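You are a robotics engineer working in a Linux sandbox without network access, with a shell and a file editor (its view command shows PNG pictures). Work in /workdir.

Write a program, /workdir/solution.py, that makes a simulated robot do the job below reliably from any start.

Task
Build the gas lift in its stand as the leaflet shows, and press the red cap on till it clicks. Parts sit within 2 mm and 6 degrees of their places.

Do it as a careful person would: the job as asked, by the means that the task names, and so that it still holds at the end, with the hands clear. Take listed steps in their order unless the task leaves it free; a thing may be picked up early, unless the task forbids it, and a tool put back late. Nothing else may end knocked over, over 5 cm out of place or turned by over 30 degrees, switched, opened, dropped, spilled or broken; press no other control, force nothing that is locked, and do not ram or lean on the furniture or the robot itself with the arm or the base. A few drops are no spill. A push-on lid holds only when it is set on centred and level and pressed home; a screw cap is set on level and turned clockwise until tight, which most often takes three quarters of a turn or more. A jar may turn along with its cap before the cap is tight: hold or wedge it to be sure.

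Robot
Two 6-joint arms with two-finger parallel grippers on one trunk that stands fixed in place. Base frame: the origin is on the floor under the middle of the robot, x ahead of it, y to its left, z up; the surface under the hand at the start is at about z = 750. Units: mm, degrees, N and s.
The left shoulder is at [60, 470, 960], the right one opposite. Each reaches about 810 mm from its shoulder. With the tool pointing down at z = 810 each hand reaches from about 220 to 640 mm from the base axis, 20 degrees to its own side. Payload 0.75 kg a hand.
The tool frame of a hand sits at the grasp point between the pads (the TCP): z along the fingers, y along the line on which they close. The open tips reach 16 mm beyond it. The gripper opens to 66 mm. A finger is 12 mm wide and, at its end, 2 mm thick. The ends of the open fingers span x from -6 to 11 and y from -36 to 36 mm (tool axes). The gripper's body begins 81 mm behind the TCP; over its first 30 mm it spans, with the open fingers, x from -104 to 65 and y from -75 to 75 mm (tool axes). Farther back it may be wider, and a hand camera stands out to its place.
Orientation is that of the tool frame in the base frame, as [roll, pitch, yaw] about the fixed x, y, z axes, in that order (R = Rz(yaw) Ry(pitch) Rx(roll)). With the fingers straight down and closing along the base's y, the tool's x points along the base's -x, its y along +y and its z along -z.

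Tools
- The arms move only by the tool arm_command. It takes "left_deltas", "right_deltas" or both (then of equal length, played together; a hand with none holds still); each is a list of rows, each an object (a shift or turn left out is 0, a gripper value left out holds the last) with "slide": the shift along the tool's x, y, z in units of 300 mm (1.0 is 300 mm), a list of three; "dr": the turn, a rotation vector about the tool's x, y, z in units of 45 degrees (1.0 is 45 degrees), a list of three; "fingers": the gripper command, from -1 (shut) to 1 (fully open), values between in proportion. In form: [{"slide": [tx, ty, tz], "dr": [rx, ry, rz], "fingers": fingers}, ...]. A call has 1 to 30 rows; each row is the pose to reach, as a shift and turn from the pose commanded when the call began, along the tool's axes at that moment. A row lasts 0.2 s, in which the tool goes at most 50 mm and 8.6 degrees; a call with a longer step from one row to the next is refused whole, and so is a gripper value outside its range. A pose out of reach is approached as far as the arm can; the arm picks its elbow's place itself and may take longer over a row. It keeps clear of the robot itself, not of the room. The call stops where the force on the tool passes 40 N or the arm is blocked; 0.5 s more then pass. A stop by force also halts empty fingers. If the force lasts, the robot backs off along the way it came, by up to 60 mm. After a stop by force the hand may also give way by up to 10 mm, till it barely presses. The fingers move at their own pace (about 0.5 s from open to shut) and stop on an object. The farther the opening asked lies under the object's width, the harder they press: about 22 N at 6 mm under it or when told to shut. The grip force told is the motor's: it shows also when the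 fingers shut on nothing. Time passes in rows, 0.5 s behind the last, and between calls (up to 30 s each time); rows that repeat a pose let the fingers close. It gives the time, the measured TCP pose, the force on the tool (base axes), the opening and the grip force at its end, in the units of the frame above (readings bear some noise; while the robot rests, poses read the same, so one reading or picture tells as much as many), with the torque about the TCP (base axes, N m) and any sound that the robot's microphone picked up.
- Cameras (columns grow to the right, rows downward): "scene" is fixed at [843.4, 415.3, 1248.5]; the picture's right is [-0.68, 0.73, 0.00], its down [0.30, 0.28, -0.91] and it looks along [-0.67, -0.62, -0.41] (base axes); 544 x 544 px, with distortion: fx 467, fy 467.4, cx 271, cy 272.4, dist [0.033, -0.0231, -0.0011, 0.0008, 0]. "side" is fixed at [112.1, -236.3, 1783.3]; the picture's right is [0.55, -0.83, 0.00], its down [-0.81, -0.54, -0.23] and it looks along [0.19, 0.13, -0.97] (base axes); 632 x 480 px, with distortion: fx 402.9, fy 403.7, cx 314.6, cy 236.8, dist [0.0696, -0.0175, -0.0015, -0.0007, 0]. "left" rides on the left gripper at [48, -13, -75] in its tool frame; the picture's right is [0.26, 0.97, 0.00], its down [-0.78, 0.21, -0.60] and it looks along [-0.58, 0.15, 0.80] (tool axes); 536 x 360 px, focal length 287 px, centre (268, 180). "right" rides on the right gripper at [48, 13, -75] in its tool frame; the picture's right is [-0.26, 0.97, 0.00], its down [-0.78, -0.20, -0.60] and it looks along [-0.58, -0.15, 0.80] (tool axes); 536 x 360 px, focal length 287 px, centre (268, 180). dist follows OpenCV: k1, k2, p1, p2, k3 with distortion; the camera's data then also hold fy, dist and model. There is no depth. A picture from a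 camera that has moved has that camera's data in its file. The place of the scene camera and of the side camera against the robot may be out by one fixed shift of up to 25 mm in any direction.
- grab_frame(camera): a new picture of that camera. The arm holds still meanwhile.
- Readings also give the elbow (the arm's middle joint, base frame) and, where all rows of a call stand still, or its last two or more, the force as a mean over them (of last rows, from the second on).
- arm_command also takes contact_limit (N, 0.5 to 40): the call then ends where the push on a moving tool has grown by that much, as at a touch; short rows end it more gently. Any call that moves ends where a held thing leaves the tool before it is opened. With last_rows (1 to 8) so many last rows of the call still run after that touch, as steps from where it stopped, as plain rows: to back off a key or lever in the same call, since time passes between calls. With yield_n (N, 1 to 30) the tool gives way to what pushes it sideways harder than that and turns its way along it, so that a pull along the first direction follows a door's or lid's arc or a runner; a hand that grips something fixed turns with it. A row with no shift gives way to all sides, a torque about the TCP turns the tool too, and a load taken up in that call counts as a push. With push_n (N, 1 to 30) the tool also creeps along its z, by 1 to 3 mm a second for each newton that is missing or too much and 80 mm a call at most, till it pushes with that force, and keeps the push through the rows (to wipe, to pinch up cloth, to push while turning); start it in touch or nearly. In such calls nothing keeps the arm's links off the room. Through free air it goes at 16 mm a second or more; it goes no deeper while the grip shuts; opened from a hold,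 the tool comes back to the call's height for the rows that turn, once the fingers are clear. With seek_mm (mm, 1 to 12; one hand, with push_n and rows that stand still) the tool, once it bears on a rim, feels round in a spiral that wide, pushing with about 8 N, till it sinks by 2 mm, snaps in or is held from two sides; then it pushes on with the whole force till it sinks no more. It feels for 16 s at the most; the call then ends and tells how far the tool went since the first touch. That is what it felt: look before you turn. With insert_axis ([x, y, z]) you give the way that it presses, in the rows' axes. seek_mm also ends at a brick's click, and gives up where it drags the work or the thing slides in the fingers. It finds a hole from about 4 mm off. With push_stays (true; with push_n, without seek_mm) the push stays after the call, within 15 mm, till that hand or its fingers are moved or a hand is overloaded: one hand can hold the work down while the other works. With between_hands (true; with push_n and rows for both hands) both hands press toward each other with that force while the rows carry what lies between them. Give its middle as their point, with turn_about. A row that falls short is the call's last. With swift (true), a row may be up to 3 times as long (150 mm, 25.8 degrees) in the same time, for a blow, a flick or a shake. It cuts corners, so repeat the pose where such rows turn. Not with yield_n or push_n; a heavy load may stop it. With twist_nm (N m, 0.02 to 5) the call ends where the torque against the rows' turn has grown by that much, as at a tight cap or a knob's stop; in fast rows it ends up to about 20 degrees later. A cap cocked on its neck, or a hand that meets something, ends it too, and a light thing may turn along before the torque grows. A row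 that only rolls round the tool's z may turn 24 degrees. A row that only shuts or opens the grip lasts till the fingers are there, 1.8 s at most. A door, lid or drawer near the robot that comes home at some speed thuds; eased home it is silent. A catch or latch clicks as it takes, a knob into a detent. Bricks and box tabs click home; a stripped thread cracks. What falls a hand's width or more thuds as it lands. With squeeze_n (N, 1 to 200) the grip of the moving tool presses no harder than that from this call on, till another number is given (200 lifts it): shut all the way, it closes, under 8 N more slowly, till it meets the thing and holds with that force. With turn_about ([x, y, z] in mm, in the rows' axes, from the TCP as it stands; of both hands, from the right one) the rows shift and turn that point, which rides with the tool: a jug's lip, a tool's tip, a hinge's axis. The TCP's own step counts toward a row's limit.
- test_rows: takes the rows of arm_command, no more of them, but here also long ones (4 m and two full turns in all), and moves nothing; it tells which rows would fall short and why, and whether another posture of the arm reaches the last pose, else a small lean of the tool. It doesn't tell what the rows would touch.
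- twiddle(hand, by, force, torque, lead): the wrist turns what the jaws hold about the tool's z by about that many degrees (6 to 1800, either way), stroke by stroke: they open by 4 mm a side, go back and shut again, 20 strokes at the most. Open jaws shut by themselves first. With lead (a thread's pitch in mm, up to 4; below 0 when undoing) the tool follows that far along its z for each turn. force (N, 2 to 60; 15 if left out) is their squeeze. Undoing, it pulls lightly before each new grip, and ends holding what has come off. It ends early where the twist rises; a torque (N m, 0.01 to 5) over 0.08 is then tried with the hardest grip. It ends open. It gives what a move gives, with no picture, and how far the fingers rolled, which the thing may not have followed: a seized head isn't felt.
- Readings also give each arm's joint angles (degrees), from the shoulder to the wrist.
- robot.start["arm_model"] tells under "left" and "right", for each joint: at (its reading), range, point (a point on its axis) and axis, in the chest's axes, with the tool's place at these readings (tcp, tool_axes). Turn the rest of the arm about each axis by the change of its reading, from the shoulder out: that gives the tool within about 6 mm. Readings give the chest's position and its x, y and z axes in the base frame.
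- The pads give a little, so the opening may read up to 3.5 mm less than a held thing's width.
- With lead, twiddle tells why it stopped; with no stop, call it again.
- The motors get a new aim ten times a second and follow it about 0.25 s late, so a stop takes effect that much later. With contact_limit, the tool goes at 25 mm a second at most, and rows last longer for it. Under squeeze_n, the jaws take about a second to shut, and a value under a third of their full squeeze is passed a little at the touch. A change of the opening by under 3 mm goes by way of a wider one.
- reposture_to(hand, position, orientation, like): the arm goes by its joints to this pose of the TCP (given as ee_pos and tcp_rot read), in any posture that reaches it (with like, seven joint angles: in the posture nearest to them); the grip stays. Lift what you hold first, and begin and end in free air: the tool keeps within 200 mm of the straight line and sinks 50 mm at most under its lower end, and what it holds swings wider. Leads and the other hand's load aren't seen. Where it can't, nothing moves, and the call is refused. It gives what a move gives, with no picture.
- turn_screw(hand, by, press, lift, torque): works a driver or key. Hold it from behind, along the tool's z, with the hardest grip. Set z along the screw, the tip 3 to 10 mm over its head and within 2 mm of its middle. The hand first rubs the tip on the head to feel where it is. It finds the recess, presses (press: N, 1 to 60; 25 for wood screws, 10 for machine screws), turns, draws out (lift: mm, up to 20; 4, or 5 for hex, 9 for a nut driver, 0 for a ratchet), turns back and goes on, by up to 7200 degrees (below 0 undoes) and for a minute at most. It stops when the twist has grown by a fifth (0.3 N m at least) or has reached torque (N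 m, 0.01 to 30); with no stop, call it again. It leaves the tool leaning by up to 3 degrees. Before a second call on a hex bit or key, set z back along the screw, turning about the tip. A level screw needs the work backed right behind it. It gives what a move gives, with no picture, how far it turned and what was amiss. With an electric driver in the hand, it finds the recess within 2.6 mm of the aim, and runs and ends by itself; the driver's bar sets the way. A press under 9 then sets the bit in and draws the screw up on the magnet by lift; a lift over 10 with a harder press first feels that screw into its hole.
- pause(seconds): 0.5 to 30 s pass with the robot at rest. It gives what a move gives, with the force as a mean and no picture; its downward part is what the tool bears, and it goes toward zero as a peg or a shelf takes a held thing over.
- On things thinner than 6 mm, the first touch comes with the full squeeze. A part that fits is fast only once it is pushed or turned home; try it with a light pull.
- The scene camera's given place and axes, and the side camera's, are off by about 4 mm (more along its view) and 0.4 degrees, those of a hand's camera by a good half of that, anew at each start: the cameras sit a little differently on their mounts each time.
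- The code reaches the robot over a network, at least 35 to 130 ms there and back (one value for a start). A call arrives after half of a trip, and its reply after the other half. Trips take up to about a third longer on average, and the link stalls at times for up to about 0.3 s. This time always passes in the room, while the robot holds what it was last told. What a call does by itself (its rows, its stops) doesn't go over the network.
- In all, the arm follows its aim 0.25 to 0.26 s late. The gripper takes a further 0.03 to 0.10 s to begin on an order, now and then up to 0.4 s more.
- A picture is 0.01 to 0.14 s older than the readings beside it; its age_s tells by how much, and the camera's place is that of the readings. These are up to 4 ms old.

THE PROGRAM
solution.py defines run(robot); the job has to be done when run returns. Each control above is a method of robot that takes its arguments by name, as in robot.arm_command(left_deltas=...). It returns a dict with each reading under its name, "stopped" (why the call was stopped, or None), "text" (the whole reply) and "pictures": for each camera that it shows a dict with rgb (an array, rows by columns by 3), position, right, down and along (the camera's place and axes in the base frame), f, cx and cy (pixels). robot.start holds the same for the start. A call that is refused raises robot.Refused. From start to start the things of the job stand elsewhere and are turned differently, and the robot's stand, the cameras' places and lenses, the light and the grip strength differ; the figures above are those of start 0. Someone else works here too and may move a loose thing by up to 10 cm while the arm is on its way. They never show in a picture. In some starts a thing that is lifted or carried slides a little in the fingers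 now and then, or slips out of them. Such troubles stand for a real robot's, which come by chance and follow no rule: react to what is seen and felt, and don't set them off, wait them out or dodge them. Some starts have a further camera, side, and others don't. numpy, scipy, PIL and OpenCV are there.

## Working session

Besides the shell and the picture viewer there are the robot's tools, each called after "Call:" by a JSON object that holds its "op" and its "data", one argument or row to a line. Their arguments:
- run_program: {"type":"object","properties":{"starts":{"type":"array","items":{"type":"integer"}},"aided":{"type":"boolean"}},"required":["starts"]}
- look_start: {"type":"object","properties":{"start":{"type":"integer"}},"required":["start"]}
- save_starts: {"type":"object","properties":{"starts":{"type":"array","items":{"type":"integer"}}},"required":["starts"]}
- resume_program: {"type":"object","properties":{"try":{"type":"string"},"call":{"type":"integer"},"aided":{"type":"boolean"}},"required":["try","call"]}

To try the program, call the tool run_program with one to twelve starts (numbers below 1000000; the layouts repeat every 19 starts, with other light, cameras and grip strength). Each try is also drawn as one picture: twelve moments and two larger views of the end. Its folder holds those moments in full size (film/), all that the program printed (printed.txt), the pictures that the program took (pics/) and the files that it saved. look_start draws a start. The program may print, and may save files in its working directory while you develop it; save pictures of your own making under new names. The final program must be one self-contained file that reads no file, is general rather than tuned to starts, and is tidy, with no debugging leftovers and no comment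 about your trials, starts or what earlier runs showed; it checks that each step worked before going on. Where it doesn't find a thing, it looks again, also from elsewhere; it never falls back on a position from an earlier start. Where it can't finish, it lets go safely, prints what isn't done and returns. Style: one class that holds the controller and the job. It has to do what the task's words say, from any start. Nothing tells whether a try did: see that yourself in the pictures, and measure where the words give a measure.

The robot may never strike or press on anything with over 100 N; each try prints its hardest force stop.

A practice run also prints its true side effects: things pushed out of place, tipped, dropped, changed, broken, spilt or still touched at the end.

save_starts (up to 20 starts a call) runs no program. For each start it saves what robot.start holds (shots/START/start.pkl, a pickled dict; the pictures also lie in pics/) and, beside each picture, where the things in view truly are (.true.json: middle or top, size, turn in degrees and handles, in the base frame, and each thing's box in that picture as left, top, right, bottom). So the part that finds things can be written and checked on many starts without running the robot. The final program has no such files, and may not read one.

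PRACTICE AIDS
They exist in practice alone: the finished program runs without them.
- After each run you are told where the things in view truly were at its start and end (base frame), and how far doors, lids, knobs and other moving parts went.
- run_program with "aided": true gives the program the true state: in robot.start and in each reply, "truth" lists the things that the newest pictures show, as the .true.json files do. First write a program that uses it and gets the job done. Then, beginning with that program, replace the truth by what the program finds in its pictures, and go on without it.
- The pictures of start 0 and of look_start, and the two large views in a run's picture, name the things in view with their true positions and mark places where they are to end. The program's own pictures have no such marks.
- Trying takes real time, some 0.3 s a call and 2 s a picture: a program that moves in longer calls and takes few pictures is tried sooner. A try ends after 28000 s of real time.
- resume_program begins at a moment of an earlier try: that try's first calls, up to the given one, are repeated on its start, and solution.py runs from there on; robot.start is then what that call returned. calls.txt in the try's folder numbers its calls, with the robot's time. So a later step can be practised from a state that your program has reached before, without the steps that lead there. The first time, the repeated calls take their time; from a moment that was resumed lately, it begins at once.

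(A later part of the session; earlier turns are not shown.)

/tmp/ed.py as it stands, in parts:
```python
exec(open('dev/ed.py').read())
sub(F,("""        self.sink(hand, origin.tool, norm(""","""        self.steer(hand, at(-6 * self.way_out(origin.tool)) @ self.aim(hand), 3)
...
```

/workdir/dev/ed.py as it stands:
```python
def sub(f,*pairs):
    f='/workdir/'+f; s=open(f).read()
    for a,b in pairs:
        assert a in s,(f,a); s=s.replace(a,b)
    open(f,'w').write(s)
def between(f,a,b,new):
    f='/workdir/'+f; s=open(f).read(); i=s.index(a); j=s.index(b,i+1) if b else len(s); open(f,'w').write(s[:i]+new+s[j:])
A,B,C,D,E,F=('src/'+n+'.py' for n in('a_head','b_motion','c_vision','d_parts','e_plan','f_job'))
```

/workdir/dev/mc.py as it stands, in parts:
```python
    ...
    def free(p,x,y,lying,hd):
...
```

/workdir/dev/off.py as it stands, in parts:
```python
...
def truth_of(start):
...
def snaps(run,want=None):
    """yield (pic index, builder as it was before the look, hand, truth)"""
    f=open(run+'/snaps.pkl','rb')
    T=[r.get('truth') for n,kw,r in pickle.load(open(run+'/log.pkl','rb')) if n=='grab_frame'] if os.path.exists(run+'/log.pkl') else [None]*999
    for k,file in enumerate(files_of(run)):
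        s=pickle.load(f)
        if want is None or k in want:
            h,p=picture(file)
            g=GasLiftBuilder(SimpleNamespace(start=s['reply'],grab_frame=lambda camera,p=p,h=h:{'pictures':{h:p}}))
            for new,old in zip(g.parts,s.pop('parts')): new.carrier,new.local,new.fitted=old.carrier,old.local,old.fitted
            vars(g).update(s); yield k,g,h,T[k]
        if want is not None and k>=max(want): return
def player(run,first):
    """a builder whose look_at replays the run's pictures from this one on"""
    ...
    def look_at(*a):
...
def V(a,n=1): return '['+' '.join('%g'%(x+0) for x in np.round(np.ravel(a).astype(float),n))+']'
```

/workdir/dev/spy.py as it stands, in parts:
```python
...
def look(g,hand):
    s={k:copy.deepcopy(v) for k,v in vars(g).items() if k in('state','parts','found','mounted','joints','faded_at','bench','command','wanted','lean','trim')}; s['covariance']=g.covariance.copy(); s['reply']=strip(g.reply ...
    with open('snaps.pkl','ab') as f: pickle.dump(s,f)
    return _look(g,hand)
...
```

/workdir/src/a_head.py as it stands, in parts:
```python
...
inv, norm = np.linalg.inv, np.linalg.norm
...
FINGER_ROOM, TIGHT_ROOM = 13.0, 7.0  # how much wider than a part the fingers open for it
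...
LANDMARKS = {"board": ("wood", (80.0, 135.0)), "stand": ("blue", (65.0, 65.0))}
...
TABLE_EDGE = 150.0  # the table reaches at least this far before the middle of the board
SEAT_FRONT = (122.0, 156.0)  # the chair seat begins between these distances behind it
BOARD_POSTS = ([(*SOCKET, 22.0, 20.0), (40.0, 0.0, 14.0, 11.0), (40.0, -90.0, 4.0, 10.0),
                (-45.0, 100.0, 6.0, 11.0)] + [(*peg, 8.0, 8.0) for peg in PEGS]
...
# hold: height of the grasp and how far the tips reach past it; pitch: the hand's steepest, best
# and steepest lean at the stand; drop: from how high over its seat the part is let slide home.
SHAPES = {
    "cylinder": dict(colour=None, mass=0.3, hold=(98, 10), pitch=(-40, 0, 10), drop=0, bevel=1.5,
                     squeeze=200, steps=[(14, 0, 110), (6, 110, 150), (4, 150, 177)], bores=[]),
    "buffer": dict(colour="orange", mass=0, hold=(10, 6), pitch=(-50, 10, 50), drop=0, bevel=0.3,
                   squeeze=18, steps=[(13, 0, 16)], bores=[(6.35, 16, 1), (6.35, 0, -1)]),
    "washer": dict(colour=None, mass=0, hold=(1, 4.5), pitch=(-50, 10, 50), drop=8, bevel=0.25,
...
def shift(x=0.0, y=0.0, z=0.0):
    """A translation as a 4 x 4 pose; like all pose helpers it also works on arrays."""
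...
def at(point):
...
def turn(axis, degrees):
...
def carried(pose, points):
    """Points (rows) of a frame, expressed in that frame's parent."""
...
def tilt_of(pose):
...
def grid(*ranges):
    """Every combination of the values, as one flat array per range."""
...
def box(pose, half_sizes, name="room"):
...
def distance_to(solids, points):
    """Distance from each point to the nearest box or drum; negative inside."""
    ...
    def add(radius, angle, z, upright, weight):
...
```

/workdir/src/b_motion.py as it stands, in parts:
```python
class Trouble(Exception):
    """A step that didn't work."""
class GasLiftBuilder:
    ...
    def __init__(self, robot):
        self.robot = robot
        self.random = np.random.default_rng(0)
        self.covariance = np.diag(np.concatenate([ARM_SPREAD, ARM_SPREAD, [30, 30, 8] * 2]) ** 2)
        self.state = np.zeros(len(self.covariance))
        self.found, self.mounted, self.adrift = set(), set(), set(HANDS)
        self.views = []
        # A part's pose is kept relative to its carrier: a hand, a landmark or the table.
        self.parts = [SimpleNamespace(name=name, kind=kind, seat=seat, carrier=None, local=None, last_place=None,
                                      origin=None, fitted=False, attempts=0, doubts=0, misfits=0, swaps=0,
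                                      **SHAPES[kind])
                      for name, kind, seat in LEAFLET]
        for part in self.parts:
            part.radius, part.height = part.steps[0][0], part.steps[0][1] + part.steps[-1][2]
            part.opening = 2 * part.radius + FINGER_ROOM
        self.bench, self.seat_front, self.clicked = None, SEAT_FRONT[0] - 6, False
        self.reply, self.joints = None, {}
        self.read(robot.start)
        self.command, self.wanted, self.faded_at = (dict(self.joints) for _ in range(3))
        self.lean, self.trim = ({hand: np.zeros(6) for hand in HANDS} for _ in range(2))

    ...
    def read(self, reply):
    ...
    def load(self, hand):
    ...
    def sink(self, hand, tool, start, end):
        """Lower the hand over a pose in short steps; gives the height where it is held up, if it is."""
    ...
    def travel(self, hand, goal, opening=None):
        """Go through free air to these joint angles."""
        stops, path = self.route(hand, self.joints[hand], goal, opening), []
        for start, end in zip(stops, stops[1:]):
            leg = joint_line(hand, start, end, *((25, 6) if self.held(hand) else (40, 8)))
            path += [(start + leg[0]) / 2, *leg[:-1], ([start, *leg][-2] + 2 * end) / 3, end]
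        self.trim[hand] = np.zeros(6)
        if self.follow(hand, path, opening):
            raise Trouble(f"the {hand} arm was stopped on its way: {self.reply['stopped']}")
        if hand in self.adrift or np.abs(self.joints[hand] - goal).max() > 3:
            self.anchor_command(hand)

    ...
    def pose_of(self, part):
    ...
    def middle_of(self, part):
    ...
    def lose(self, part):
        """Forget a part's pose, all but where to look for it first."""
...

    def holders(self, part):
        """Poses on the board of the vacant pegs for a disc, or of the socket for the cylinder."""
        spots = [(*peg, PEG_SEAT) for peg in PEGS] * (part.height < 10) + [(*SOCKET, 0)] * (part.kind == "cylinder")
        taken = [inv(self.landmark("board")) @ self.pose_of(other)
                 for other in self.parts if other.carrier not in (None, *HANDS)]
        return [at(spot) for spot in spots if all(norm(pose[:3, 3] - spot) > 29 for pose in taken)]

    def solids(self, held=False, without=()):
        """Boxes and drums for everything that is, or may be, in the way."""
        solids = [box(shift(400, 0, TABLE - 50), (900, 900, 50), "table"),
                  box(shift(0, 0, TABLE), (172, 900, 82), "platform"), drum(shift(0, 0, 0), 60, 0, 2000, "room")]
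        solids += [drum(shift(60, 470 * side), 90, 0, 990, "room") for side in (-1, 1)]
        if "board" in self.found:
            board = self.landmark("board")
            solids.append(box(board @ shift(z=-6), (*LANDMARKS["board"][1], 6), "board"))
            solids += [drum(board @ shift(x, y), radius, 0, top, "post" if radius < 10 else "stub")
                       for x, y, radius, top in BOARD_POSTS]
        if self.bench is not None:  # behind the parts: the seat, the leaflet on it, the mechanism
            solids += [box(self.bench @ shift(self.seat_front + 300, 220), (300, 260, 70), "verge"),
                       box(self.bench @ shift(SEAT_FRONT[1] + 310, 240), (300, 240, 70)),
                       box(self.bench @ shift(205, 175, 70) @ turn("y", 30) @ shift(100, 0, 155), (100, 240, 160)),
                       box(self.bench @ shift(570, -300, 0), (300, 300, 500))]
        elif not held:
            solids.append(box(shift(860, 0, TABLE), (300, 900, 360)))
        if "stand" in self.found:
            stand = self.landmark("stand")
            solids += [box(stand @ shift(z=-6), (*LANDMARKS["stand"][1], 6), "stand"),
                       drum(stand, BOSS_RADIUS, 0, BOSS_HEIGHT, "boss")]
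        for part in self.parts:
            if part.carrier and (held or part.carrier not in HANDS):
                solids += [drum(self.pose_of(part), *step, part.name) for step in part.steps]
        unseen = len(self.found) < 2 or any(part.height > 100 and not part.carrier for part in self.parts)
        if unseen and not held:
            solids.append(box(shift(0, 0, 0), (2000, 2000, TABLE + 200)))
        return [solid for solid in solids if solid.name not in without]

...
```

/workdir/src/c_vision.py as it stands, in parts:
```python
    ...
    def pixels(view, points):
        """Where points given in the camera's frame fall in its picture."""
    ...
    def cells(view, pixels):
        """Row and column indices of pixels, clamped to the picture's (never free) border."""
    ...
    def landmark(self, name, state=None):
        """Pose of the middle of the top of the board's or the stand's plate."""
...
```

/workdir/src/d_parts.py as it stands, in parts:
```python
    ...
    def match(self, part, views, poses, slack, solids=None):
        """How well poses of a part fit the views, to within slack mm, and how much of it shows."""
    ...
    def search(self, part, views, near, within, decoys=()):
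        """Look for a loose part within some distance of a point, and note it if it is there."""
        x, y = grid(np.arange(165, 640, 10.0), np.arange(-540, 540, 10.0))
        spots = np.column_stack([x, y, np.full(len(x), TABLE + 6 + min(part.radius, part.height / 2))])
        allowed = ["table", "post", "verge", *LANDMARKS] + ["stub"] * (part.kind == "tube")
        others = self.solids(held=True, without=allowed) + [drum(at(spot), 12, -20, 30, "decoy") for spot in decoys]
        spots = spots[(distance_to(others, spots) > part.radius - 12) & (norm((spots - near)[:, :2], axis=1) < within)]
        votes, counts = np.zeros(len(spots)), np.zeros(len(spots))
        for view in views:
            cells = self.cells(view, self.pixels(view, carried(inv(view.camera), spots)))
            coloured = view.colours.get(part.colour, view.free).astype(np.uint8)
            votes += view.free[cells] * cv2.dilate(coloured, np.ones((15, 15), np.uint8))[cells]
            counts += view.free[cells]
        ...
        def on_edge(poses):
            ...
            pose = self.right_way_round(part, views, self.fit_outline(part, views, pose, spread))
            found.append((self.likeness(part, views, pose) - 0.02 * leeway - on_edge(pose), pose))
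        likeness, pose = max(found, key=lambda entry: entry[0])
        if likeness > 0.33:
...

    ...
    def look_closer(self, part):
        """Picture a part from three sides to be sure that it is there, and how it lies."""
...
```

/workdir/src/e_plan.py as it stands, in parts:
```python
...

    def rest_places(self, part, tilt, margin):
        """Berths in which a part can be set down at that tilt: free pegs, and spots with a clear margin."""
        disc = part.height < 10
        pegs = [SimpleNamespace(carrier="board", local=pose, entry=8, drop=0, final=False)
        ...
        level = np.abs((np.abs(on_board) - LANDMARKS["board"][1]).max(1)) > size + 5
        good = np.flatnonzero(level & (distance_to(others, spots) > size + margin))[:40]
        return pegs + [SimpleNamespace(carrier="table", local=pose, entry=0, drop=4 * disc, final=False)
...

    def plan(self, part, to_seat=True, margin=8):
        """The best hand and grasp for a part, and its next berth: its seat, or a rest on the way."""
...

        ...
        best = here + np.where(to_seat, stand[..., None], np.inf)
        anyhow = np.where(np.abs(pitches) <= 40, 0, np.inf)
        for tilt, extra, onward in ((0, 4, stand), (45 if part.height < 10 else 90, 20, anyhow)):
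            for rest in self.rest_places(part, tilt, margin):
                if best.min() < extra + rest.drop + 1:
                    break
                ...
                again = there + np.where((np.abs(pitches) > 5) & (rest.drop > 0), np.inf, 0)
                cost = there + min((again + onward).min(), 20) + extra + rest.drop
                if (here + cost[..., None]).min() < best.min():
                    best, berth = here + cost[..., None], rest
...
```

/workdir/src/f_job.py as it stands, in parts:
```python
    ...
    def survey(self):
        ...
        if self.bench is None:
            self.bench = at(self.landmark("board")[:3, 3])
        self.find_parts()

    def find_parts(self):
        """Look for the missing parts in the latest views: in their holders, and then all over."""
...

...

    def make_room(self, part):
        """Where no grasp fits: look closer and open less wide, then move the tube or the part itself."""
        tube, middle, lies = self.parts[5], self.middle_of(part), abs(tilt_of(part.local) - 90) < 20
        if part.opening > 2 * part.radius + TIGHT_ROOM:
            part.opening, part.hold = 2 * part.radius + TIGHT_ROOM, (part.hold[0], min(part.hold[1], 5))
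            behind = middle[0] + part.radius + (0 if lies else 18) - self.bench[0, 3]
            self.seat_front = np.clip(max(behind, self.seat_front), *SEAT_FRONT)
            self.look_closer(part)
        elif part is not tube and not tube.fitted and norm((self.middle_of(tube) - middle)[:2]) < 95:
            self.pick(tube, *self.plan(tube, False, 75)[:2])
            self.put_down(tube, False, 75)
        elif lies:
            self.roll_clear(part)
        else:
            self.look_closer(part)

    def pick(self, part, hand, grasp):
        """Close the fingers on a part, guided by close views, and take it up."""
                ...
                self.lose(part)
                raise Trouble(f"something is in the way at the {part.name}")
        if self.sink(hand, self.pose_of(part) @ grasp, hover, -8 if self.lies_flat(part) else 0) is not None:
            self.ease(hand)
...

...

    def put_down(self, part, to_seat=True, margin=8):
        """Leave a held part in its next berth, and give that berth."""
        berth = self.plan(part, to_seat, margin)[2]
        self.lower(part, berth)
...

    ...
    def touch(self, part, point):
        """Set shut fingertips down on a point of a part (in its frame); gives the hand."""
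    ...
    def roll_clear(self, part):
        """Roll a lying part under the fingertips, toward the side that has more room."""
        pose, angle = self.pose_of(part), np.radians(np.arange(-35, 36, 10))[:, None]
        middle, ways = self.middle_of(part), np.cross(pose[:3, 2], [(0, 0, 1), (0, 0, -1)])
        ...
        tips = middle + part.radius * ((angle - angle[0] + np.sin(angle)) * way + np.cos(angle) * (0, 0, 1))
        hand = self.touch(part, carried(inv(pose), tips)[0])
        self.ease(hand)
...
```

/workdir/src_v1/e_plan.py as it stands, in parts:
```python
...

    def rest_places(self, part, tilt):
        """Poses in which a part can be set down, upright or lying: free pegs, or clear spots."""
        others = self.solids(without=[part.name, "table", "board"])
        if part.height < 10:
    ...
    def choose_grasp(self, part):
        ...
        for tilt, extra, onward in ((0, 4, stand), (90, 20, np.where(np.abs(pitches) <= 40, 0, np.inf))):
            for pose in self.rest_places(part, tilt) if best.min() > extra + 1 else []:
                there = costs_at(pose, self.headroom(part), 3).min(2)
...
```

```bash
cd /workdir && cat > dev/t13.py <<'E'
exec(open('/workdir/dev/off.py').read())
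R={'outer tube':25,'retaining cap':11,'rubber buffer':13,'gas cylinder':14,'bearing washer':13,'ball cage':13}
SEAT={}; seen=[]
def eat(s,t):
    if t['name']=='chair seat': SEAT[s%19]=np.array(t['centre']); SEAT['t']=t
    if t['name']=='gas lift leaflet': SEAT.setdefault(s%19,np.array(t['centre'])+(58,42,0))
for s in range(19):
    for t in truth_of(s).values(): eat(s,t)
for run in sorted(glob.glob('runs/0*')):
    if not os.path.exists(run+'/log.pkl'): continue
    try: s=int(run.split('start')[1].split('_')[0]); log=pickle.load(open(run+'/log.pkl','rb'))
    except Exception: continue
    for n,kw,r in log:
        if n=='grab_frame' and not isinstance(r,str):
            for t in r.get('truth') or []:
                eat(s,t)
                if t['name'] in R and t['centre'][2]<830: seen.append((run,s,t))
print(SEAT['t'])
for s in range(19):
    T=truth_of(s); b=T['gas lift parts board']; st=T['gas lift stand']
    if s in SEAT: print(s,'seat',V(SEAT[s][:2],0),'seat-board',V((SEAT[s]-b['centre'])[:2],0),'yaw',b.get('yaw'),'stand-board',V((np.array(st['centre'])-b['centre'])[:2],0))
pickle.dump(SEAT,open('my/seats.pkl','wb'))
rows=set()
for run,s,t in seen:
    d=np.array(t['centre'])-SEAT[s%19]
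    if d[0]+R[t['name']]>-275: rows.add((run[5:],t['name'],int(d[0]+R[t['name']]),int(d[1]),int(t['centre'][2]),int(t['tilt'])))
last=None
for r in sorted(rows):
    if (r[0],r[1],r[2]//4)!=last: print(r)
    last=(r[0],r[1],r[2]//4)
E
python dev/t13.py
```

```text
{'name': 'chair seat', 'centre': [728.0, 132.0, 790.0], 'size': [473.0, 519.0, 80.0], 'yaw': -90.0, 'tilt': 0, 'foot_top_z': [750.0, 830.0]}
0 seat [678 82] seat-board [387 220] yaw -93.0 stand-board [32 309]
1 seat [778 82] seat-board [378 222] yaw -90.0 stand-board [31 313]
2 seat [728 182] seat-board [391 194] yaw -95.0 stand-board [-39 259]
3 seat [828 132] seat-board [365 230] yaw -92.0 stand-board [-15 305]
4 seat [828 32] seat-board [359 216] yaw -92.0 stand-board [-21 279]
5 seat [778 132] seat-board [361 219] yaw -90.0 stand-board [-54 254]
6 seat [728 82] seat-board [384 188] yaw -87.0 stand-board [-27 245]
7 seat [728 82] seat-board [371 232] yaw -95.0 stand-board [4 322]
8 seat [828 32] seat-board [359 205] yaw -89.0 stand-board [-51 243]
9 seat [828 -18] seat-board [364 216] yaw -89.0 stand-board [-39 305]
10 seat [678 -18] seat-board [378 222] yaw -90.0 stand-board [-11 322]
11 seat [778 132] seat-board [393 235] yaw -90.0 stand-board [40 328]
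12 seat [828 182] seat-board [378 222] yaw -90.0 stand-board [-9 275]
13 seat [728 -18] seat-board [391 210] yaw -89.0 stand-board [26 224]
14 seat [728 132] seat-board [380 220] yaw -89.0 stand-board [-35 319]
15 seat [728 132] seat-board [394 214] yaw -85.0 stand-board [35 310]
16 seat [828 82] seat-board [357 240] yaw -90.0 stand-board [-71 332]
17 seat [778 132] seat-board [362 223] yaw -93.0 stand-board [-76 359]
18 seat [778 132] seat-board [392 244] yaw -83.0 stand-board [9 357]
('023_start106', 'outer tube', -239, -435, 775, 90)
('023_start99', 'retaining cap', -267, -28, 761, 90)
('026_start136', 'gas cylinder', 452, 213, 14, 90)
('026_start138', 'outer tube', -271, -467, 775, 90)
('026_start144', 'outer tube', -239, -435, 775, 90)
('027_start154', 'outer tube', -220, -405, 775, 90)
('027_start154', 'outer tube', -216, -407, 798, 90)
('027_start157', 'outer tube', -271, -467, 775, 90)
('027_start164', 'gas cylinder', -261, 2, 764, 90)
('027_start166', 'outer tube', -192, -251, 774, 90)
('028_start176', 'outer tube', -271, -467, 775, 90)
('029_start182', 'outer tube', -239, -435, 775, 90)
('030_start198', 'rubber buffer', -257, 12, 758, 0)
('030_start201', 'outer tube', -265, -461, 775, 90)
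('030_start201', 'outer tube', -239, -435, 775, 90)
('030_start203', 'retaining cap', -263, -214, 761, 90)
('030_start204', 'outer tube', -257, -436, 775, 90)
('030_start204', 'outer tube', -255, -351, 774, 90)
('030_start205', 'outer tube', -267, -436, 775, 90)
('030_start205', 'retaining cap', -253, -457, 759, 0)
('030_start205', 'retaining cap', -130, -518, 761, 87)
```

```bash
cd /workdir && cat > dev/t14.py <<'E'
exec(open('/workdir/dev/off.py').read())
# all tube searches of runs: likeness of upright and lying candidates, with axial distinctness
from multiprocessing import Pool
def job(a):
    run,last,n,near=a; out=[]
    try:
        g=player(run,last+1); g2=player(run,last-n+1)
    except Exception as e: return ''
    if last==19: g2.state=g.state.copy(); g2.covariance=g.covariance.copy(); g2.found=g.found; g2.bench=g.bench; g2.mounted=g.mounted; g2.parts=g.parts
    g=g2; p=g.parts[5]; p.carrier=None; T=None; vs=[]
    for _ in range(n):
        vs.append(g.look_at()); T=next((t for t in g.truth or [] if t['name']=='outer tube'),T)
    L=[]; old=g.likeness
    g.likeness=lambda p,v,pose:(L.append((old(p,v,pose),pose)),L[-1][0])[1]
    g.search(p,vs,np.array([*near,770]) if n==3 else g.bench[:3,3],88 if n==3 else 600); p.carrier=None
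    for l,q in L[:2]:
        c=(q@shift(z=63))[:3,3]; out.append('%s %.2f-%.2f'%('OK ' if T and norm(c-T['centre'])<20 else 'bad',l,np.mean([old(p,vs,q@shift(z=s)) for s in(-15,15)])))
    return '%s p%d n%d up %s  lying %s'%(run[5:],last,n,*out) if out else ''
jobs=[]
for run in sys.argv[1:]:
    prev=None
    for l in open(run+'/out.txt'):
        m=re.match(r'#\d+ p(\d+) search tube (?:\[(\S+) (\S+) \S+\])?',l)
        if m:
            k=int(m[1])
            if prev and k==prev[0]: prev=(k,m[2] and (float(m[2]),float(m[3]))); continue
            jobs.append((run,k,3,prev[1]) if prev and prev[1] and k-prev[0]==3 else (run,k,20 if k==19 else 12,None)); prev=(k,m[2] and (float(m[2]),float(m[3])))
print(len(jobs))
with Pool(int(os.environ.get('J',4))) as pool:
    for r in pool.imap(job,jobs): print(r,flush=True)
E
nproc; free -g | head -2; OMP_NUM_THREADS=1 OPENBLAS_NUM_THREADS=1 timeout 570 python dev/t14.py runs/030_start205 runs/030_start204 runs/030_start201 runs/030_start199 runs/028*
```

```text
2
               total        used        free      shared  buff/cache   available
Mem:               3           0           3           0           0           3
48
030_start205 p19 n20 up OK  0.51-0.18  lying bad 0.56-0.44
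030_start205 p22 n3 up bad 0.12-0.01  lying bad 0.39-0.37
030_start205 p113 n12 up bad 0.17-0.11  lying OK  0.48-0.31
030_start205 p125 n12 up bad 0.13-0.07  lying OK  0.49-0.17
030_start205 p128 n3 up bad 0.07-0.05  lying OK  0.56-0.32
030_start205 p142 n12 up bad 0.24-0.29  lying OK  0.44-0.18
030_start205 p145 n3 up bad 0.10-0.07  lying OK  0.53-0.30
030_start204 p19 n20 up OK  0.69-0.37  lying bad 0.32-0.29
030_start204 p100 n12 up bad 0.11-0.03  lying OK  0.59-0.33
030_start204 p103 n3 up bad 0.07-0.07  lying OK  0.65-0.37
030_start204 p123 n12 up bad 0.12-0.12  lying OK  0.44-0.24
030_start204 p126 n3 up bad 0.12-0.10  lying OK  0.57-0.29
030_start204 p142 n12 up bad 0.13-0.09  lying OK  0.60-0.28
030_start204 p145 n3 up bad 0.07-0.02  lying OK  0.64-0.40
030_start201 p19 n20 up bad 0.10-0.07  lying OK  0.58-0.29
030_start201 p22 n3 up bad 0.07-0.03  lying OK  0.54-0.25
030_start201 p84 n12 up bad 0.15-0.08  lying OK  0.58-0.30
030_start201 p87 n3 up bad 0.10-0.11  lying OK  0.57-0.31
030_start201 p102 n12 up bad 0.14-0.11  lying OK  0.52-0.24
030_start201 p105 n3 up bad 0.10-0.08  lying OK  0.55-0.28
030_start201 p108 n3 up bad 0.08-0.05  lying OK  0.57-0.31
030_start201 p124 n12 up bad 0.14-0.10  lying OK  0.58-0.26
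030_start201 p127 n3 up bad 0.09-0.10  lying OK  0.57-0.36
030_start201 p143 n12 up bad 0.15-0.07  lying OK  0.55-0.27
030_start201 p146 n3 up bad 0.09-0.05  lying OK  0.58-0.30
030_start199 p19 n20 up OK  0.57-0.37  lying bad 0.18-0.15
030_start199 p78 n12 up OK  0.56-0.28  lying bad 0.00-0.00
030_start199 p98 n12 up OK  0.60-0.29  lying bad 0.36-0.31
030_start199 p113 n12 up OK  0.62-0.30  lying bad 0.00-0.00
028_start171 p19 n20 up bad 0.18-0.20  lying OK  0.57-0.31
028_start171 p22 n3 up bad 0.11-0.10  lying OK  0.63-0.32
028_start171 p78 n12 up bad 0.14-0.11  lying OK  0.58-0.36
028_start171 p89 n12 up bad 0.15-0.10  lying OK  0.49-0.27
028_start171 p92 n3 up bad 0.07-0.04  lying OK  0.63-0.36
028_start172 p19 n20 up OK  0.70-0.39  lying bad 0.30-0.25
028_start173 p19 n20 up OK  0.69-0.33  lying bad 0.10-0.05
028_start174 p19 n20 up bad 0.14-0.09  lying OK  0.52-0.24
028_start174 p22 n3 up bad 0.11-0.05  lying OK  0.53-0.30
028_start174 p88 n12 up bad 0.13-0.05  lying OK  0.57-0.34
028_start174 p91 n3 up bad 0.13-0.04  lying OK  0.54-0.31
028_start174 p105 n12 up bad 0.20-0.13  lying OK  0.54-0.28
028_start174 p108 n3 up bad 0.12-0.06  lying OK  0.55-0.32
028_start175 p19 n20 up OK  0.69-0.33  lying bad 0.30-0.30
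028_start176 p19 n20 up bad 0.18-0.14  lying OK  0.55-0.22
028_start176 p22 n3 up bad 0.09-0.02  lying OK  0.60-0.34
028_start177 p19 n20 up OK  0.69-0.40  lying bad 0.31-0.29
028_start178 p19 n20 up OK  0.47-0.18  lying bad 0.22-0.19
028_start178 p88 n12 up OK  0.64-0.34  lying bad 0.42-0.40
```

```bash
cd /workdir && sed -n 1,100p src/c_vision.py
```

```text
    # ---------------------------------------------------------------- pictures

    def look(self, hand):
        """Take a picture with a hand's camera and correct that arm's model by it."""
        picture = self.robot.grab_frame(camera=hand)["pictures"][hand]
        view = self.make_view(hand, picture)
        self.calibrate(view)
        self.views = self.views[-21:] + [view]
        return view

    def make_view(self, hand, picture):
        rgb = np.asarray(picture["rgb"], np.float32)
        grain = np.abs(rgb - cv2.GaussianBlur(rgb, (0, 0), 1.5)).mean(2)[:90]
        view = SimpleNamespace(
            hand=hand, rgb=cv2.GaussianBlur(rgb, (0, 0), 0.6), colours=colour_masks(rgb),
            noise=0.6 + np.median(grain), focal=picture["f"], edge_maps={},
            centre=np.array([picture["cx"], picture["cy"]]) - 0.5, joints=self.joints[hand].copy(),
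            opening=self.opening(hand), load=self.load(hand), anchors=set(), doubts=set())
        self.place_view(view)
        return view

    def place_view(self, view):
        """Give a view its pose and its finger mask from the present calibration."""
        errors = self.errors(view.hand)
        view.tool = true_frames(view.hand, view.joints, errors, view.load)[3]
        view.camera = view.tool @ camera_mount(view.hand, errors)
        hidden = np.zeros(view.rgb.shape[:2], np.uint8)
        for side, first in zip(*grid((-1, 1), range(3))):
            corners = finger_corners(FINGER[first:first + 2], view.opening, side)
            pixels = self.pixels(view, carried(inv(view.camera) @ view.tool, corners))
            cv2.fillConvexPoly(hidden, cv2.convexHull(pixels.round().astype(np.int32)), 1)
        rim = 7 if view.hand in self.mounted else 25
        view.free = cv2.dilate(hidden, np.ones((rim, rim), np.uint8)) == 0
        view.free[:3] = view.free[-3:] = view.free[:, :3] = view.free[:, -3:] = False

    @staticmethod
    def pixels(view, points):
        """Where points given in the camera's frame fall in its picture."""
        depth = np.maximum(points[..., 2:], 1.0)
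        return np.clip(view.focal * points[..., :2] / depth + view.centre, -9000, 9000)

    def project(self, view, pose, points, tangents):
        """Pixels and unit normals of edge points of a thing posed in the camera's frame."""
        pixels = self.pixels(view, carried(pose, points))
        along = self.pixels(view, carried(pose, points + 0.2 * tangents)) - pixels
        return pixels, along[..., ::-1] * (-1, 1) / (norm(along, axis=-1, keepdims=True) + 1e-9)

    @staticmethod
    def cells(view, pixels):
        """Row and column indices of pixels, clamped to the picture's (never free) border."""
        rows, columns = view.free.shape
        return (np.clip(pixels[..., 1] + 0.5, 0, rows - 1).astype(int),
                np.clip(pixels[..., 0] + 0.5, 0, columns - 1).astype(int))

    def in_sight(self, view, points, solids):
        """Which points (base frame) neither fingers nor solids hide in a view."""
        seen = view.free[self.cells(view, self.pixels(view, carried(inv(view.camera), points)))]
        seen[seen] = ~hidden_by(solids, view.camera[:3, 3], points[seen])
        return seen

    @staticmethod
    def profiles(image, pixels, normals, offsets):
        """An image's values along the normals, averaged a little along the edge."""
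        lines = pixels[:, None] + offsets[:, None] * normals[:, None]
        along = normals[:, None, ::-1] * (-1, 1)
        return sum(cv2.remap(image, (lines + side * along).astype(np.float32), None,
                             cv2.INTER_LINEAR, borderMode=cv2.BORDER_REPLICATE)
                   for side in (-1.5, 0, 1.5)) / 3

    @staticmethod
    def evidence(view, colour):
        """1 where a view shows a colour and -1 where it doesn't; pale wood may be burnt out to white."""
        doubtful = np.where(view.colours["white"] & (colour == "wood"), 0.5, -1)
        return (np.where(view.colours[colour], 1, doubtful) * view.free).astype(np.float32)

    def colour_edges(self, view, colour, pixels, normals, reach):
        """Along each outward normal: how far off the colour ends, and whether it does."""
        offsets = np.arange(-reach - 3, reach + 4.0)
        sums = np.cumsum(self.profiles(self.evidence(view, colour) / 2, pixels, normals, offsets), 1)
        best, rows = sums[:, 3:-3].argmax(1) + 3, np.arange(len(pixels))
        step = 2 * sums[rows, best] - sums[rows, best - 3] - sums[rows, best + 3]
        return offsets[best] + 0.5, (step > 1.7).astype(float)

    def sharp_edges(self, view, pixels, normals, reach, innermost=False):
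        """Along each normal: how far off the best or innermost edge lies, and how clear it is."""
        offsets = np.arange(-reach - 1.5, reach + 1.6, 0.5)
        values = self.profiles(view.rgb, pixels, normals, offsets)
        slope, offsets = norm(values[:, 4:] - values[:, :-4], axis=-1), offsets[3:-3]
        before, here, after = slope[:, :-2], slope[:, 1:-1], slope[:, 2:]
        peaks = here * ((here >= before) & (here >= after))
        first = (peaks > 0.3 * peaks.max(1, keepdims=True)).argmax(1)
        strongest = (peaks / (1 + (offsets / reach) ** 2)).argmax(1)
        best = (np.arange(len(pixels)), np.where(innermost, first, strongest))
        bend = np.maximum(2 * here[best] - before[best] - after[best], 1e-6)
        fraction = np.clip((after[best] - before[best]) / (2 * bend), -0.5, 0.5)
        clear = np.clip(peaks[best] / view.noise / 3 - 0.5, 0, 1)
        return offsets[best[1]] + 0.5 * fraction, clear

    # ---------------------------------------------------------------- calibration
```

```bash
cd /workdir && cat > dev/t15.py <<'E'
exec(open('/workdir/dev/off.py').read())
SEAT=pickle.load(open('my/seats.pkl','rb'))
def find_seat(self,views):
    fronts = self.bench[0, 3] + np.arange(80, 155)
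    x, y = grid(fronts + 105, self.bench[1, 3] + np.arange(10, 350, 10))
    contrast, seen = np.zeros(len(x)), np.zeros(len(x))
    for view in views:
        paper, cloth = (self.cells(view, self.pixels(view, carried(inv(view.camera), np.column_stack([x + a, y, 0 * x + 830 + b])))) for a, b in ((2, 3), (-3, 0)))
        both = view.free[paper] & view.free[cloth]
        contrast += both * np.log((view.rgb[paper].sum(1) + 30) / (view.rgb[cloth].sum(1) + 30)); seen+=both
    return fronts,contrast.reshape(len(fronts), -1).sum(1),seen.reshape(len(fronts), -1).sum(1)
for run in sys.argv[1:]:
    s=int(run.split('start')[1].split('_')[0])
    try: g=player(run,20); g2=player(run,0)
    except Exception: continue
    g2.state=g.state.copy(); g2.covariance=g.covariance.copy(); g2.found=g.found; g2.bench=g.bench; g2.mounted=g.mounted; g2.parts=g.parts
    if g.bench is None: continue
    vs=[g2.look_at() for _ in range(20)]
    f,c,n=find_seat(g2,vs); k=c.argmax(); far=np.abs(f-f[k])>7
    print(run[5:],'err %.0f c %.2f n %d second %.2f'%(f[k]-(SEAT[s%19][0]-259.5),c[k]/n[k],n[k],c[far].max()/n[k]),flush=True)
E
timeout 570 python dev/t15.py runs/030* runs/028* runs/026* runs/025*
```

```text
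030_start198 err 1 c 0.81 n 198 second 0.07
030_start199 err -2 c 0.82 n 144 second 0.10
030_start200 err 10 c 1.06 n 237 second 0.03
030_start201 err 3 c 0.90 n 157 second 0.07
030_start202 err 4 c 0.90 n 180 second 0.14
030_start203 err 3 c 0.91 n 195 second 0.09
030_start204 err 5 c 0.98 n 244 second 0.02
030_start205 err 4 c 1.05 n 216 second 0.04
028_start171 err 4 c 0.96 n 350 second 0.03
028_start172 err 8 c 1.02 n 191 second 0.01
028_start173 err 1 c 0.90 n 242 second 0.05
028_start174 err -4 c 0.73 n 121 second 0.19
028_start175 err 5 c 0.84 n 166 second 0.07
028_start176 err -1 c 1.15 n 207 second 0.03
028_start177 err 2 c 1.01 n 256 second 0.04
028_start178 err 1 c 0.96 n 256 second 0.06
026_start131 err 2 c 0.80 n 264 second 0.21
026_start133 err 4 c 1.11 n 243 second 0.04
026_start136 err -2 c 0.78 n 195 second 0.13
026_start137 err 9 c 0.91 n 194 second 0.04
026_start138 err -0 c 0.92 n 191 second 0.19
026_start142 err -1 c 0.82 n 238 second 0.17
026_start144 err 2 c 0.84 n 258 second 0.15
026_start148 err 1 c 1.01 n 243 second 0.04
025_start101 err -1 c 0.96 n 158 second 0.04
025_start102 err -2 c 0.77 n 313 second 0.02
025_start103 err 1 c 0.74 n 207 second 0.23
025_start108 err 6 c 0.97 n 226 second 0.03
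025_start111 err 5 c 0.87 n 211 second 0.12
025_start112 err 3 c 0.94 n 222 second 0.05
025_start113 err 2 c 0.99 n 221 second 0.04
025_start99 err 5 c 0.92 n 190 second 0.01
```

```bash
cd /workdir && grep -n "verge\|seat_front\|SEAT_FRONT\|margin" src/*.py dev/*.py | cut -c1-150 | grep -v "^dev/t[1-8]\.py" | head -40; python - <<'E'
exec(open('dev/ed.py').read())
sub(A,("SEAT_FRONT = (122.0, 156.0)  # the chair seat begins between these distances behind it\n",
"SEAT_TOP, LEAFLET_SETBACK = 830.0, 109.0  # the leaflet stands on the chair seat, this far behind its front\n"),
("# and steepest lean at the stand; drop: from how high over its seat the part is let slide home.\n",
 "# and steepest lean at the stand; drop: from how high over its seat the part is let slide home;\n# squeeze: the hardest grip that it is given.\n"))
sub(B,("self.bench, self.seat_front, self.clicked = None, SEAT_FRONT[0] - 6, False","self.bench, self.chair, self.clicked = None, None, False"),
("doubts=0, misfits=0, swaps=0,\n                                      **SHAPES","doubts=0, misfits=0, swaps=0, hemmed=0,\n                                      **SHAPES"),
('''            raise Trouble(f"the {hand} arm was stopped on its way: {self.reply['stopped']}")''','''            raise self.bumped(f"the {hand} arm was stopped on its way: {self.reply['stopped']}")'''),
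('''    def holders(self, part):''','''    def bumped(self, message):
        """The trouble of an unforeseen touch, after which the tall loose parts have to be found anew."""
        for part in self.parts:
            if part.height > 100 and part.carrier in ("table", "board"):
                self.lose(part)
        return Trouble(message)

    def holders(self, part):'''))
between(B,"        if self.bench is not None:  # behind the parts","        elif not held:",'''        if self.chair is not None:  # its seat, the leaflet on that, and its mechanism
            solids += [box(self.chair @ shift(300, 216, -40), (300, 266, 42), "chair"),
                       box(self.chair @ shift(100, 175) @ turn("y", 30) @ shift(100, 0, 160), (100, 240, 165)),
                       box(self.chair @ shift(455, -300), (300, 300, 430))]
''')
sub(D,('allowed = ["table", "post", "verge", *LANDMARKS]','allowed = ["table", "post", *LANDMARKS]'),
('''            found.append((self.likeness(part, views, pose) - 0.02 * leeway - on_edge(pose), pose))
''','''            likeness = self.likeness(part, views, pose)
            if part.kind == "tube":  # any long dark edge resembles its flanks, so its ends have to show
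                slid = [self.likeness(part, views, pose @ shift(z=along)) for along in (-15, 15)]
                likeness = min(likeness, 2.3 * (likeness - np.mean(slid)))
            found.append((likeness - 0.02 * leeway - on_edge(pose), pose))
'''))
between(E,"    def rest_places(self","        disc = part.height < 10",'''    def rest_places(self, part, tilt):
        """Berths in which a part can be set down at that tilt: free pegs, and clear, level spots."""
''')
sub(E,("> size + margin))","> size + 8))"),("def plan(self, part, to_seat=True, margin=8):","def plan(self, part, to_seat=True):"),
("self.rest_places(part, tilt, margin)","self.rest_places(part, tilt)"),
('''        anyhow = np.where(np.abs(pitches) <= 40, 0, np.inf)
''','''        anyhow = np.where(np.abs(pitches) <= 40, 0, np.inf)
        neighbours = [solid for solid in self.solids(without=[part.name])
                      if any(solid.name == other.name for other in self.parts)]
'''),
('''                cost = there + min((again + onward).min(), 20) + extra + rest.drop
''','''                gap = distance_to(neighbours, self.pose_of(rest)[:3, 3]) - part.radius
                crowding = max(part.height / 2 - gap, 0) / 6
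                cost = there + min((again + onward).min(), 20) + extra + rest.drop + crowding
'''))
sub(F,('''            self.bench = at(self.landmark("board")[:3, 3])
''','''            self.bench = at(self.landmark("board")[:3, 3])
            self.find_chair()
'''),
('''    def find_parts(self):''','''    def find_chair(self):
        """Find the front of the chair seat behind the board by the foot of the white leaflet on it."""
        fronts, middle = self.bench[0, 3] + np.arange(85, 150), self.bench[1, 3]
        foot = shift(fronts[:, None] + LEAFLET_SETBACK, middle + np.arange(10, 350, 10), SEAT_TOP)[..., :3, 3]
        contrast = np.zeros(foot.shape[:2])
        for view in self.views:
            paper, cloth = (self.cells(view, self.pixels(view, carried(inv(view.camera), foot + step)))
                            for step in ((2, 0, 3), (-3, 0, 0)))
            shade = np.log(view.rgb.sum(2) + 30)
            contrast += (shade[paper] - shade[cloth]) * view.free[paper] * view.free[cloth]
        self.chair = shift(fronts[contrast.sum(1).argmax()], middle, SEAT_TOP)

    def find_parts(self):'''),
('''                raise Trouble(f"something is in the way at the {part.name}")
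        if self.sink(hand, self.pose_of''','''                raise self.bumped(f"something is in the way at the {part.name}")
        if self.sink(hand, self.pose_of'''),
("def put_down(self, part, to_seat=True, margin=8):","def put_down(self, part, to_seat=True):"),("self.plan(part, to_seat, margin)[2]","self.plan(part, to_seat)[2]"))
between(F,"    def make_room(self","    def pick(self",'''    def make_room(self, part):
        """Where no grasp fits: look closer and open less wide, then by turns move the tube and the part itself."""
        tube, lies = self.parts[5], abs(tilt_of(part.local) - 90) < 20
        crowded = (part is not tube and not tube.fitted
                   and norm((self.middle_of(tube) - self.middle_of(part))[:2]) < 80 + 0.3 * part.height)
        part.hemmed += 1
        part.opening, part.hold = 2 * part.radius + TIGHT_ROOM, (part.hold[0], min(part.hold[1], 5))
        if crowded and part.hemmed % 2 == 0:
            self.pick(tube, *self.plan(tube, to_seat=False)[:2])
            self.put_down(tube, to_seat=False)
        elif lies and part.hemmed > 1:
            self.roll_clear(part)
        else:
            self.look_closer(part)

''')
between(F,"        pose, angle = self.pose_of(part), np.radians","        hand = self.touch(part, carried(inv(pose), tips)[0])",'''        pose, angle = self.pose_of(part), np.radians(np.arange(-35, 46, 10))[:, None]
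        middle, ways = self.middle_of(part), np.cross(pose[:3, 2], [(0, 0, 1), (0, 0, -1)])
        way = ways[distance_to(self.solids(without=[part.name, "table"]), middle + 30 * ways).argmax()]
        tips = middle + part.radius * (np.sin(angle) * way + np.cos(angle) * (0, 0, 1))
        room = distance_to(self.solids(without=[part.name, "table", *LANDMARKS]), tips[:5])
        first = np.minimum(room, 13).argmax()
        tips = (tips + part.radius * (angle - angle[first]) * way)[first:first + 8]
''')
E
sed -i "s/'bench','command'/'bench','chair','command'/" dev/spy.py; cat dev/t9.py dev/mc.py
```

```text
src/a_head.py:55:SEAT_FRONT = (122.0, 156.0)  # the chair seat begins between these distances behind it
src/b_motion.py:24:        self.bench, self.seat_front, self.clicked = None, SEAT_FRONT[0] - 6, False
src/b_motion.py:227:            solids += [box(self.bench @ shift(self.seat_front + 300, 220), (300, 260, 70), "verge"),
src/b_motion.py:228:                       box(self.bench @ shift(SEAT_FRONT[1] + 310, 240), (300, 240, 70)),
src/d_parts.py:112:        allowed = ["table", "post", "verge", *LANDMARKS] + ["stub"] * (part.kind == "tube")
src/e_plan.py:47:    def rest_places(self, part, tilt, margin):
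src/e_plan.py:48:        """Berths in which a part can be set down at that tilt: free pegs, and spots with a clear margin."""
src/e_plan.py:59:        good = np.flatnonzero(level & (distance_to(others, spots) > size + margin))[:40]
src/e_plan.py:63:    def plan(self, part, to_seat=True, margin=8):
src/e_plan.py:89:            for rest in self.rest_places(part, tilt, margin):
src/f_job.py:68:            self.seat_front = np.clip(max(behind, self.seat_front), *SEAT_FRONT)
src/f_job.py:193:    def put_down(self, part, to_seat=True, margin=8):
src/f_job.py:195:        berth = self.plan(part, to_seat, margin)[2]
exec(open('/workdir/dev/off.py').read())
for a in sys.argv[1:]:
  run,k,i=a.split(':')
  for k,g,h,t in snaps('runs/'+run,[int(k)]):
    p=g.parts[int(i)]; t=time.time(); hand,grasp,b=g.plan(p); print(a,p.carrier,hand,b.final,V(g.pose_of(b)[:3,3]),tilt_of(b.local),V(p.local[:3,3]),'%.0fs'%(time.time()-t))
exec(open('/workdir/dev/off.py').read())
start=pickle.load(open('/workdir/shots/0/start.pkl','rb'))
def layout(seed,moved=None):
    r=np.random.default_rng(seed); g=GasLiftBuilder(SimpleNamespace(start=start))
    while True:
        b=r.uniform((290,-240,-12),(472,-10,12)); s=b+r.uniform((-76,224,0),(40,360,0)); s[2]=r.uniform(-20,20)
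        if 285<s[0]<450 and s[1]<270: break
    g.state[STATE['board']],g.state[STATE['stand']]=b,s; g.found=set(LANDMARKS); g.bench=at(g.landmark('board')[:3,3]); B=g.landmark('board')
    g.note(g.parts[0],B@shift(*SOCKET))
    for p,peg in zip(g.parts[2:5],PEGS): g.note(p,B@shift(*peg,PEG_SEAT))
    gap=r.uniform(122,157); seat=[box(g.bench@shift(gap+236,220,0),(236,260,70)),box(shift(0,0,TABLE),(172,900,82))]
    def free(p,x,y,lying,hd):
        pose=g.resting(p,np.array([x]),np.array([y]),np.array([hd]),90*lying)[0]; bl=part_balls(p); c=carried(pose,bl[:,:3])
        S=[s for s in g.solids(held=True,without=[p.name,'table','board','stand','room','platform'])]+seat
        if (distance_to(S,c)-bl[:,3]).min()<5 or x<b[0]-160+p.radius: return None
        on=distance_to([s for s in g.solids() if s.name in LANDMARKS],c*(1,1,0)+(0,0,PLATE-1))
        if on.min()<4 and on.max()>0: return None
        return pose
    for i in (5,1,6):
        p=g.parts[i]; lying=r.random()<{5:.26,1:0.02,6:.16}[i]; hd=r.uniform(0,360)
        while True:
            x,y=b[:2]+r.uniform((-125,-250 if lying else -210),(90,260))
            pose=free(p,x,y,lying,hd)
            if pose is not None and np.hypot(x,y)<600: break
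        g.note(p,pose); p.xy=np.array([x,y]); p.args=(lying,hd)
    if moved:
        p=g.parts[moved]
        for _ in range(50):
            x,y=p.xy+turn('z',r.uniform(0,360))[:2,0]*r.uniform(40,100); pose=free(p,x,y,*p.args)
            if pose is not None and abs(pose[2,3]-g.pose_of(p)[2,3])<2: g.note(p,pose); break
    return g
def upto(g,i):
    for p in g.parts[:i]: g.note(p,g.pose_of(g.seat_of(p)),'stand'); p.fitted=True
def graspable(g,p,room=13,shallow=0):
    pitches,spins=np.arange(-150,151,10),turn('z',np.arange(0,360,7.5)); height,depth=p.hold
    height=np.interp(np.abs(pitches),(50,80,100,130),(height+shallow,*[p.height/2]*2,p.height-height))
    tools=g.pose_of(p)@(spins@(shift(z=height)@turn('y',180+pitches)@at((0,0,depth)-FINGERTIP))[:,None]).reshape(-1,4,4)
    return any(np.isfinite(g.awkwardness(h,p,tools,g.headroom(p),2*p.radius+room)).any() for h in HANDS)
def touchable(g,p,o=24):
    pitch,spin=grid(np.arange(-50,51,10),np.arange(0,360,10)); m=(g.pose_of(p)@shift(z=p.height/2))[:3,3]+(0,0,p.radius if tilt_of(p.local)>45 else p.height/2)
    tools=at(m)@turn('z',spin)@turn('y',180+pitch)@at(-FINGERTIP)
    return any(np.isfinite(g.awkwardness(h,p,tools,45,o)).any() for h in HANDS)
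if __name__=='__main__':
  import collections; C=collections.Counter(); N=int(sys.argv[1])
  for seed in range(N):
    for moved in (None,1,5,6):
        g=layout(seed,moved)
        for i,p in enumerate(g.parts):
            if moved and i!=moved: continue
            upto(g,i)
            if graspable(g,p): continue
            tube=g.parts[5]; c=tube.carrier
            def without():
                if i>=5: return False
                l=tube.local; tube.local=shift(0,5000); r=graspable(g,p,7); tube.local=l; return r
            k='tight' if graspable(g,p,7) else 'shallow' if p.height>10 and graspable(g,p,7,3) else 'tube' if without() else 'touch' if touchable(g,p) else 'touch2' if touchable(g,p,2) else 'NONE'
            C[p.name,bool(moved),tilt_of(p.local)>45,k]+=1
            if k in('NONE','touch2') or k=='touch' and i!=5: print(seed,p.name,moved,k,'tilt %.0f'%tilt_of(p.local),V((g.pose_of(p)@shift(z=p.height/2))[:3,3],0),'rel',V((inv(g.bench)@g.pose_of(p)@shift(z=p.height/2))[:2,3],0),'stand',V((inv(at(g.landmark('stand')[:3,3]))@g.pose_of(p)@shift(z=p.height/2))[:2,3],0))
  for k in sorted(C): print(k,C[k])
```

```bash
cd /workdir && python - <<'E'
exec(open('dev/ed.py').read())
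sub('dev/off.py',("vars(g).update(s); yield","""vars(g).update(s)
            if 'chair' not in s and g.bench is not None: g.chair=shift(pickle.load(open('/workdir/my/seats.pkl','rb'))[int(run.split('start')[1].split('_')[0])%19][0]-261,g.bench[1,3],830)
            yield"""))
sub('dev/mc.py',("gap=r.uniform(122,157); seat=[box(g.bench@shift(gap+236,220,0),(236,260,70))","gap=r.uniform(max(97,s[0]-b[0]+90),135); g.chair=shift(b[0]+gap-2,b[1],830); seat=[box(g.bench@shift(gap+236,220,0),(236,260,70))"),("'room','platform'])]+seat","'room','platform','chair'])]+seat"))
E
cat > dev/t16.py <<'E'
exec(open('/workdir/dev/off.py').read())
# run:pic:part[:noseat]  plan, tight plan, roll
for a in sys.argv[1:]:
  run,k,i,*ns=a.split(':')
  for k,g,h,t in snaps('runs/'+run,[int(k)]):
    p=g.parts[int(i)]; print(a,V(g.middle_of(p)),tilt_of(p.local),V(g.chair[:3,3]))
    g.look_closer=lambda p:None
    def travel(*a): raise Trouble('FEASIBLE')
    g.travel=travel; g.park=lambda h:0
    for n in range(3):
      try: hand,G,b=g.plan(p,not ns); T=g.pose_of(p)@G; print(' plan',hand,V(T[:3,3]),'z',V(T[:3,2],2),'y',V(T[:3,1],2),b.final,V(g.pose_of(b)[:3,3]),tilt_of(b.local)); break
      except Trouble as e:
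        print(' ',e)
        try: g.make_room(p)
        except Trouble as e: print('   room:',e)
E
grep -n "neither" runs/030_start200/out.txt runs/030_start203/out.txt | head -8 | cut -c1-120; grep -n "TROUBLE" runs/030_start198/out.txt | head -3 | cut -c1-120;  grep -n "neither" runs/030_start203/out.txt | head -3 | cut -c1-120
```

```text
runs/030_start200/out.txt:15:#102 p39 plan TROUBLE neither hand can deal with the gas cylinder [0.08 0.4]
runs/030_start200/out.txt:17:#111 p42 plan TROUBLE neither hand can deal with the gas cylinder [0.21 0.59]
runs/030_start200/out.txt:18:#111 p42 plan TROUBLE neither hand can deal with the outer tube [0.21 0.59]
runs/030_start200/out.txt:19:#113 p42 plan TROUBLE neither hand can deal with the gas cylinder [0.21 0.59]
runs/030_start200/out.txt:20:#113 p42 plan TROUBLE neither hand can deal with the outer tube [0.21 0.59]
runs/030_start200/out.txt:21:#115 p42 plan TROUBLE neither hand can deal with the gas cylinder [0.21 0.59]
runs/030_start200/out.txt:22:#115 p42 plan TROUBLE neither hand can deal with the outer tube [0.21 0.59]
runs/030_start200/out.txt:23:#117 p42 plan TROUBLE neither hand can deal with the gas cylinder [0.21 0.59]
17:#95 p30 confirm TROUBLE the rubber buffer isn't where it was [0.05 0.05]
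21:#126 p42 travel TROUBLE the left arm was stopped on its way: stopped in row 7 (left hand): the force on the tool pass
25:#132 p43 pick TROUBLE something is in the way at the rubber buffer [0.73 0.73]
76:#344 p96 plan TROUBLE neither hand can deal with the red cap [0.72 0.72]
78:#353 p99 plan TROUBLE neither hand can deal with the red cap [0.7 0.71]
84:#402 p116 plan TROUBLE neither hand can deal with the red cap [0.7 0.7]
```

```bash
cd /workdir && python dev/t16.py 030_start200:40:0 030_start200:40:5:n 030_start203:97:6 030_start198:43:1 ; timeout 400 python dev/mc.py 60
```

```text
030_start200:40:0 [360.1 -78.3 778.1] 91.84101799368214 [417 -242.4 830]
  neither hand can deal with the gas cylinder
  neither hand can deal with the gas cylinder
   room: FEASIBLE
  neither hand can deal with the gas cylinder
   room: FEASIBLE
030_start200:40:5:n [299.3 -57.3 813] 0.0016369087534946795 [417 -242.4 830]
 plan left [300.2 -59.1 852.7] z [0.08 -0.15 -0.98] y [0.89 0.46 0] False [242.4 181.6 750] 0.0
030_start203:97:6 [401.9 -246 773.4] 87.12253169106873 [467 -238.9 830]
  neither hand can deal with the red cap
  neither hand can deal with the red cap
   room: FEASIBLE
  neither hand can deal with the red cap
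   room: FEASIBLE
030_start198:43:1 [557.9 50.4 758] 3.991791269252219e-05 [567 -168.6 830]
  neither hand can deal with the rubber buffer
  neither hand can deal with the rubber buffer
  neither hand can deal with the rubber buffer
6 rubber buffer None touch tilt 90 [441 -11 763] rel [53 150] stand [85 -208]
12 red cap None touch tilt 90 [270 -80 761] rel [-96 56] stand [-128 -203]
30 red cap 6 touch tilt 0 [408 144 758] rel [75 285] stand [82 -45]
34 red cap 6 touch tilt 0 [236 258 770] rel [-54 298] stand [-54 8]
35 red cap None touch2 tilt 0 [434 107 770] rel [83 241] stand [49 4]
54 rubber buffer None NONE tilt 0 [410 117 758] rel [80 238] stand [89 2]
('red cap', False, False, 'touch2') 1
('red cap', False, True, 'touch') 1
('red cap', True, False, 'tight') 2
('red cap', True, False, 'touch') 2
('red cap', True, True, 'tight') 1
('rubber buffer', False, False, 'NONE') 1
('rubber buffer', False, True, 'touch') 1
('rubber buffer', True, False, 'tight') 1
('rubber buffer', True, False, 'tube') 1
```

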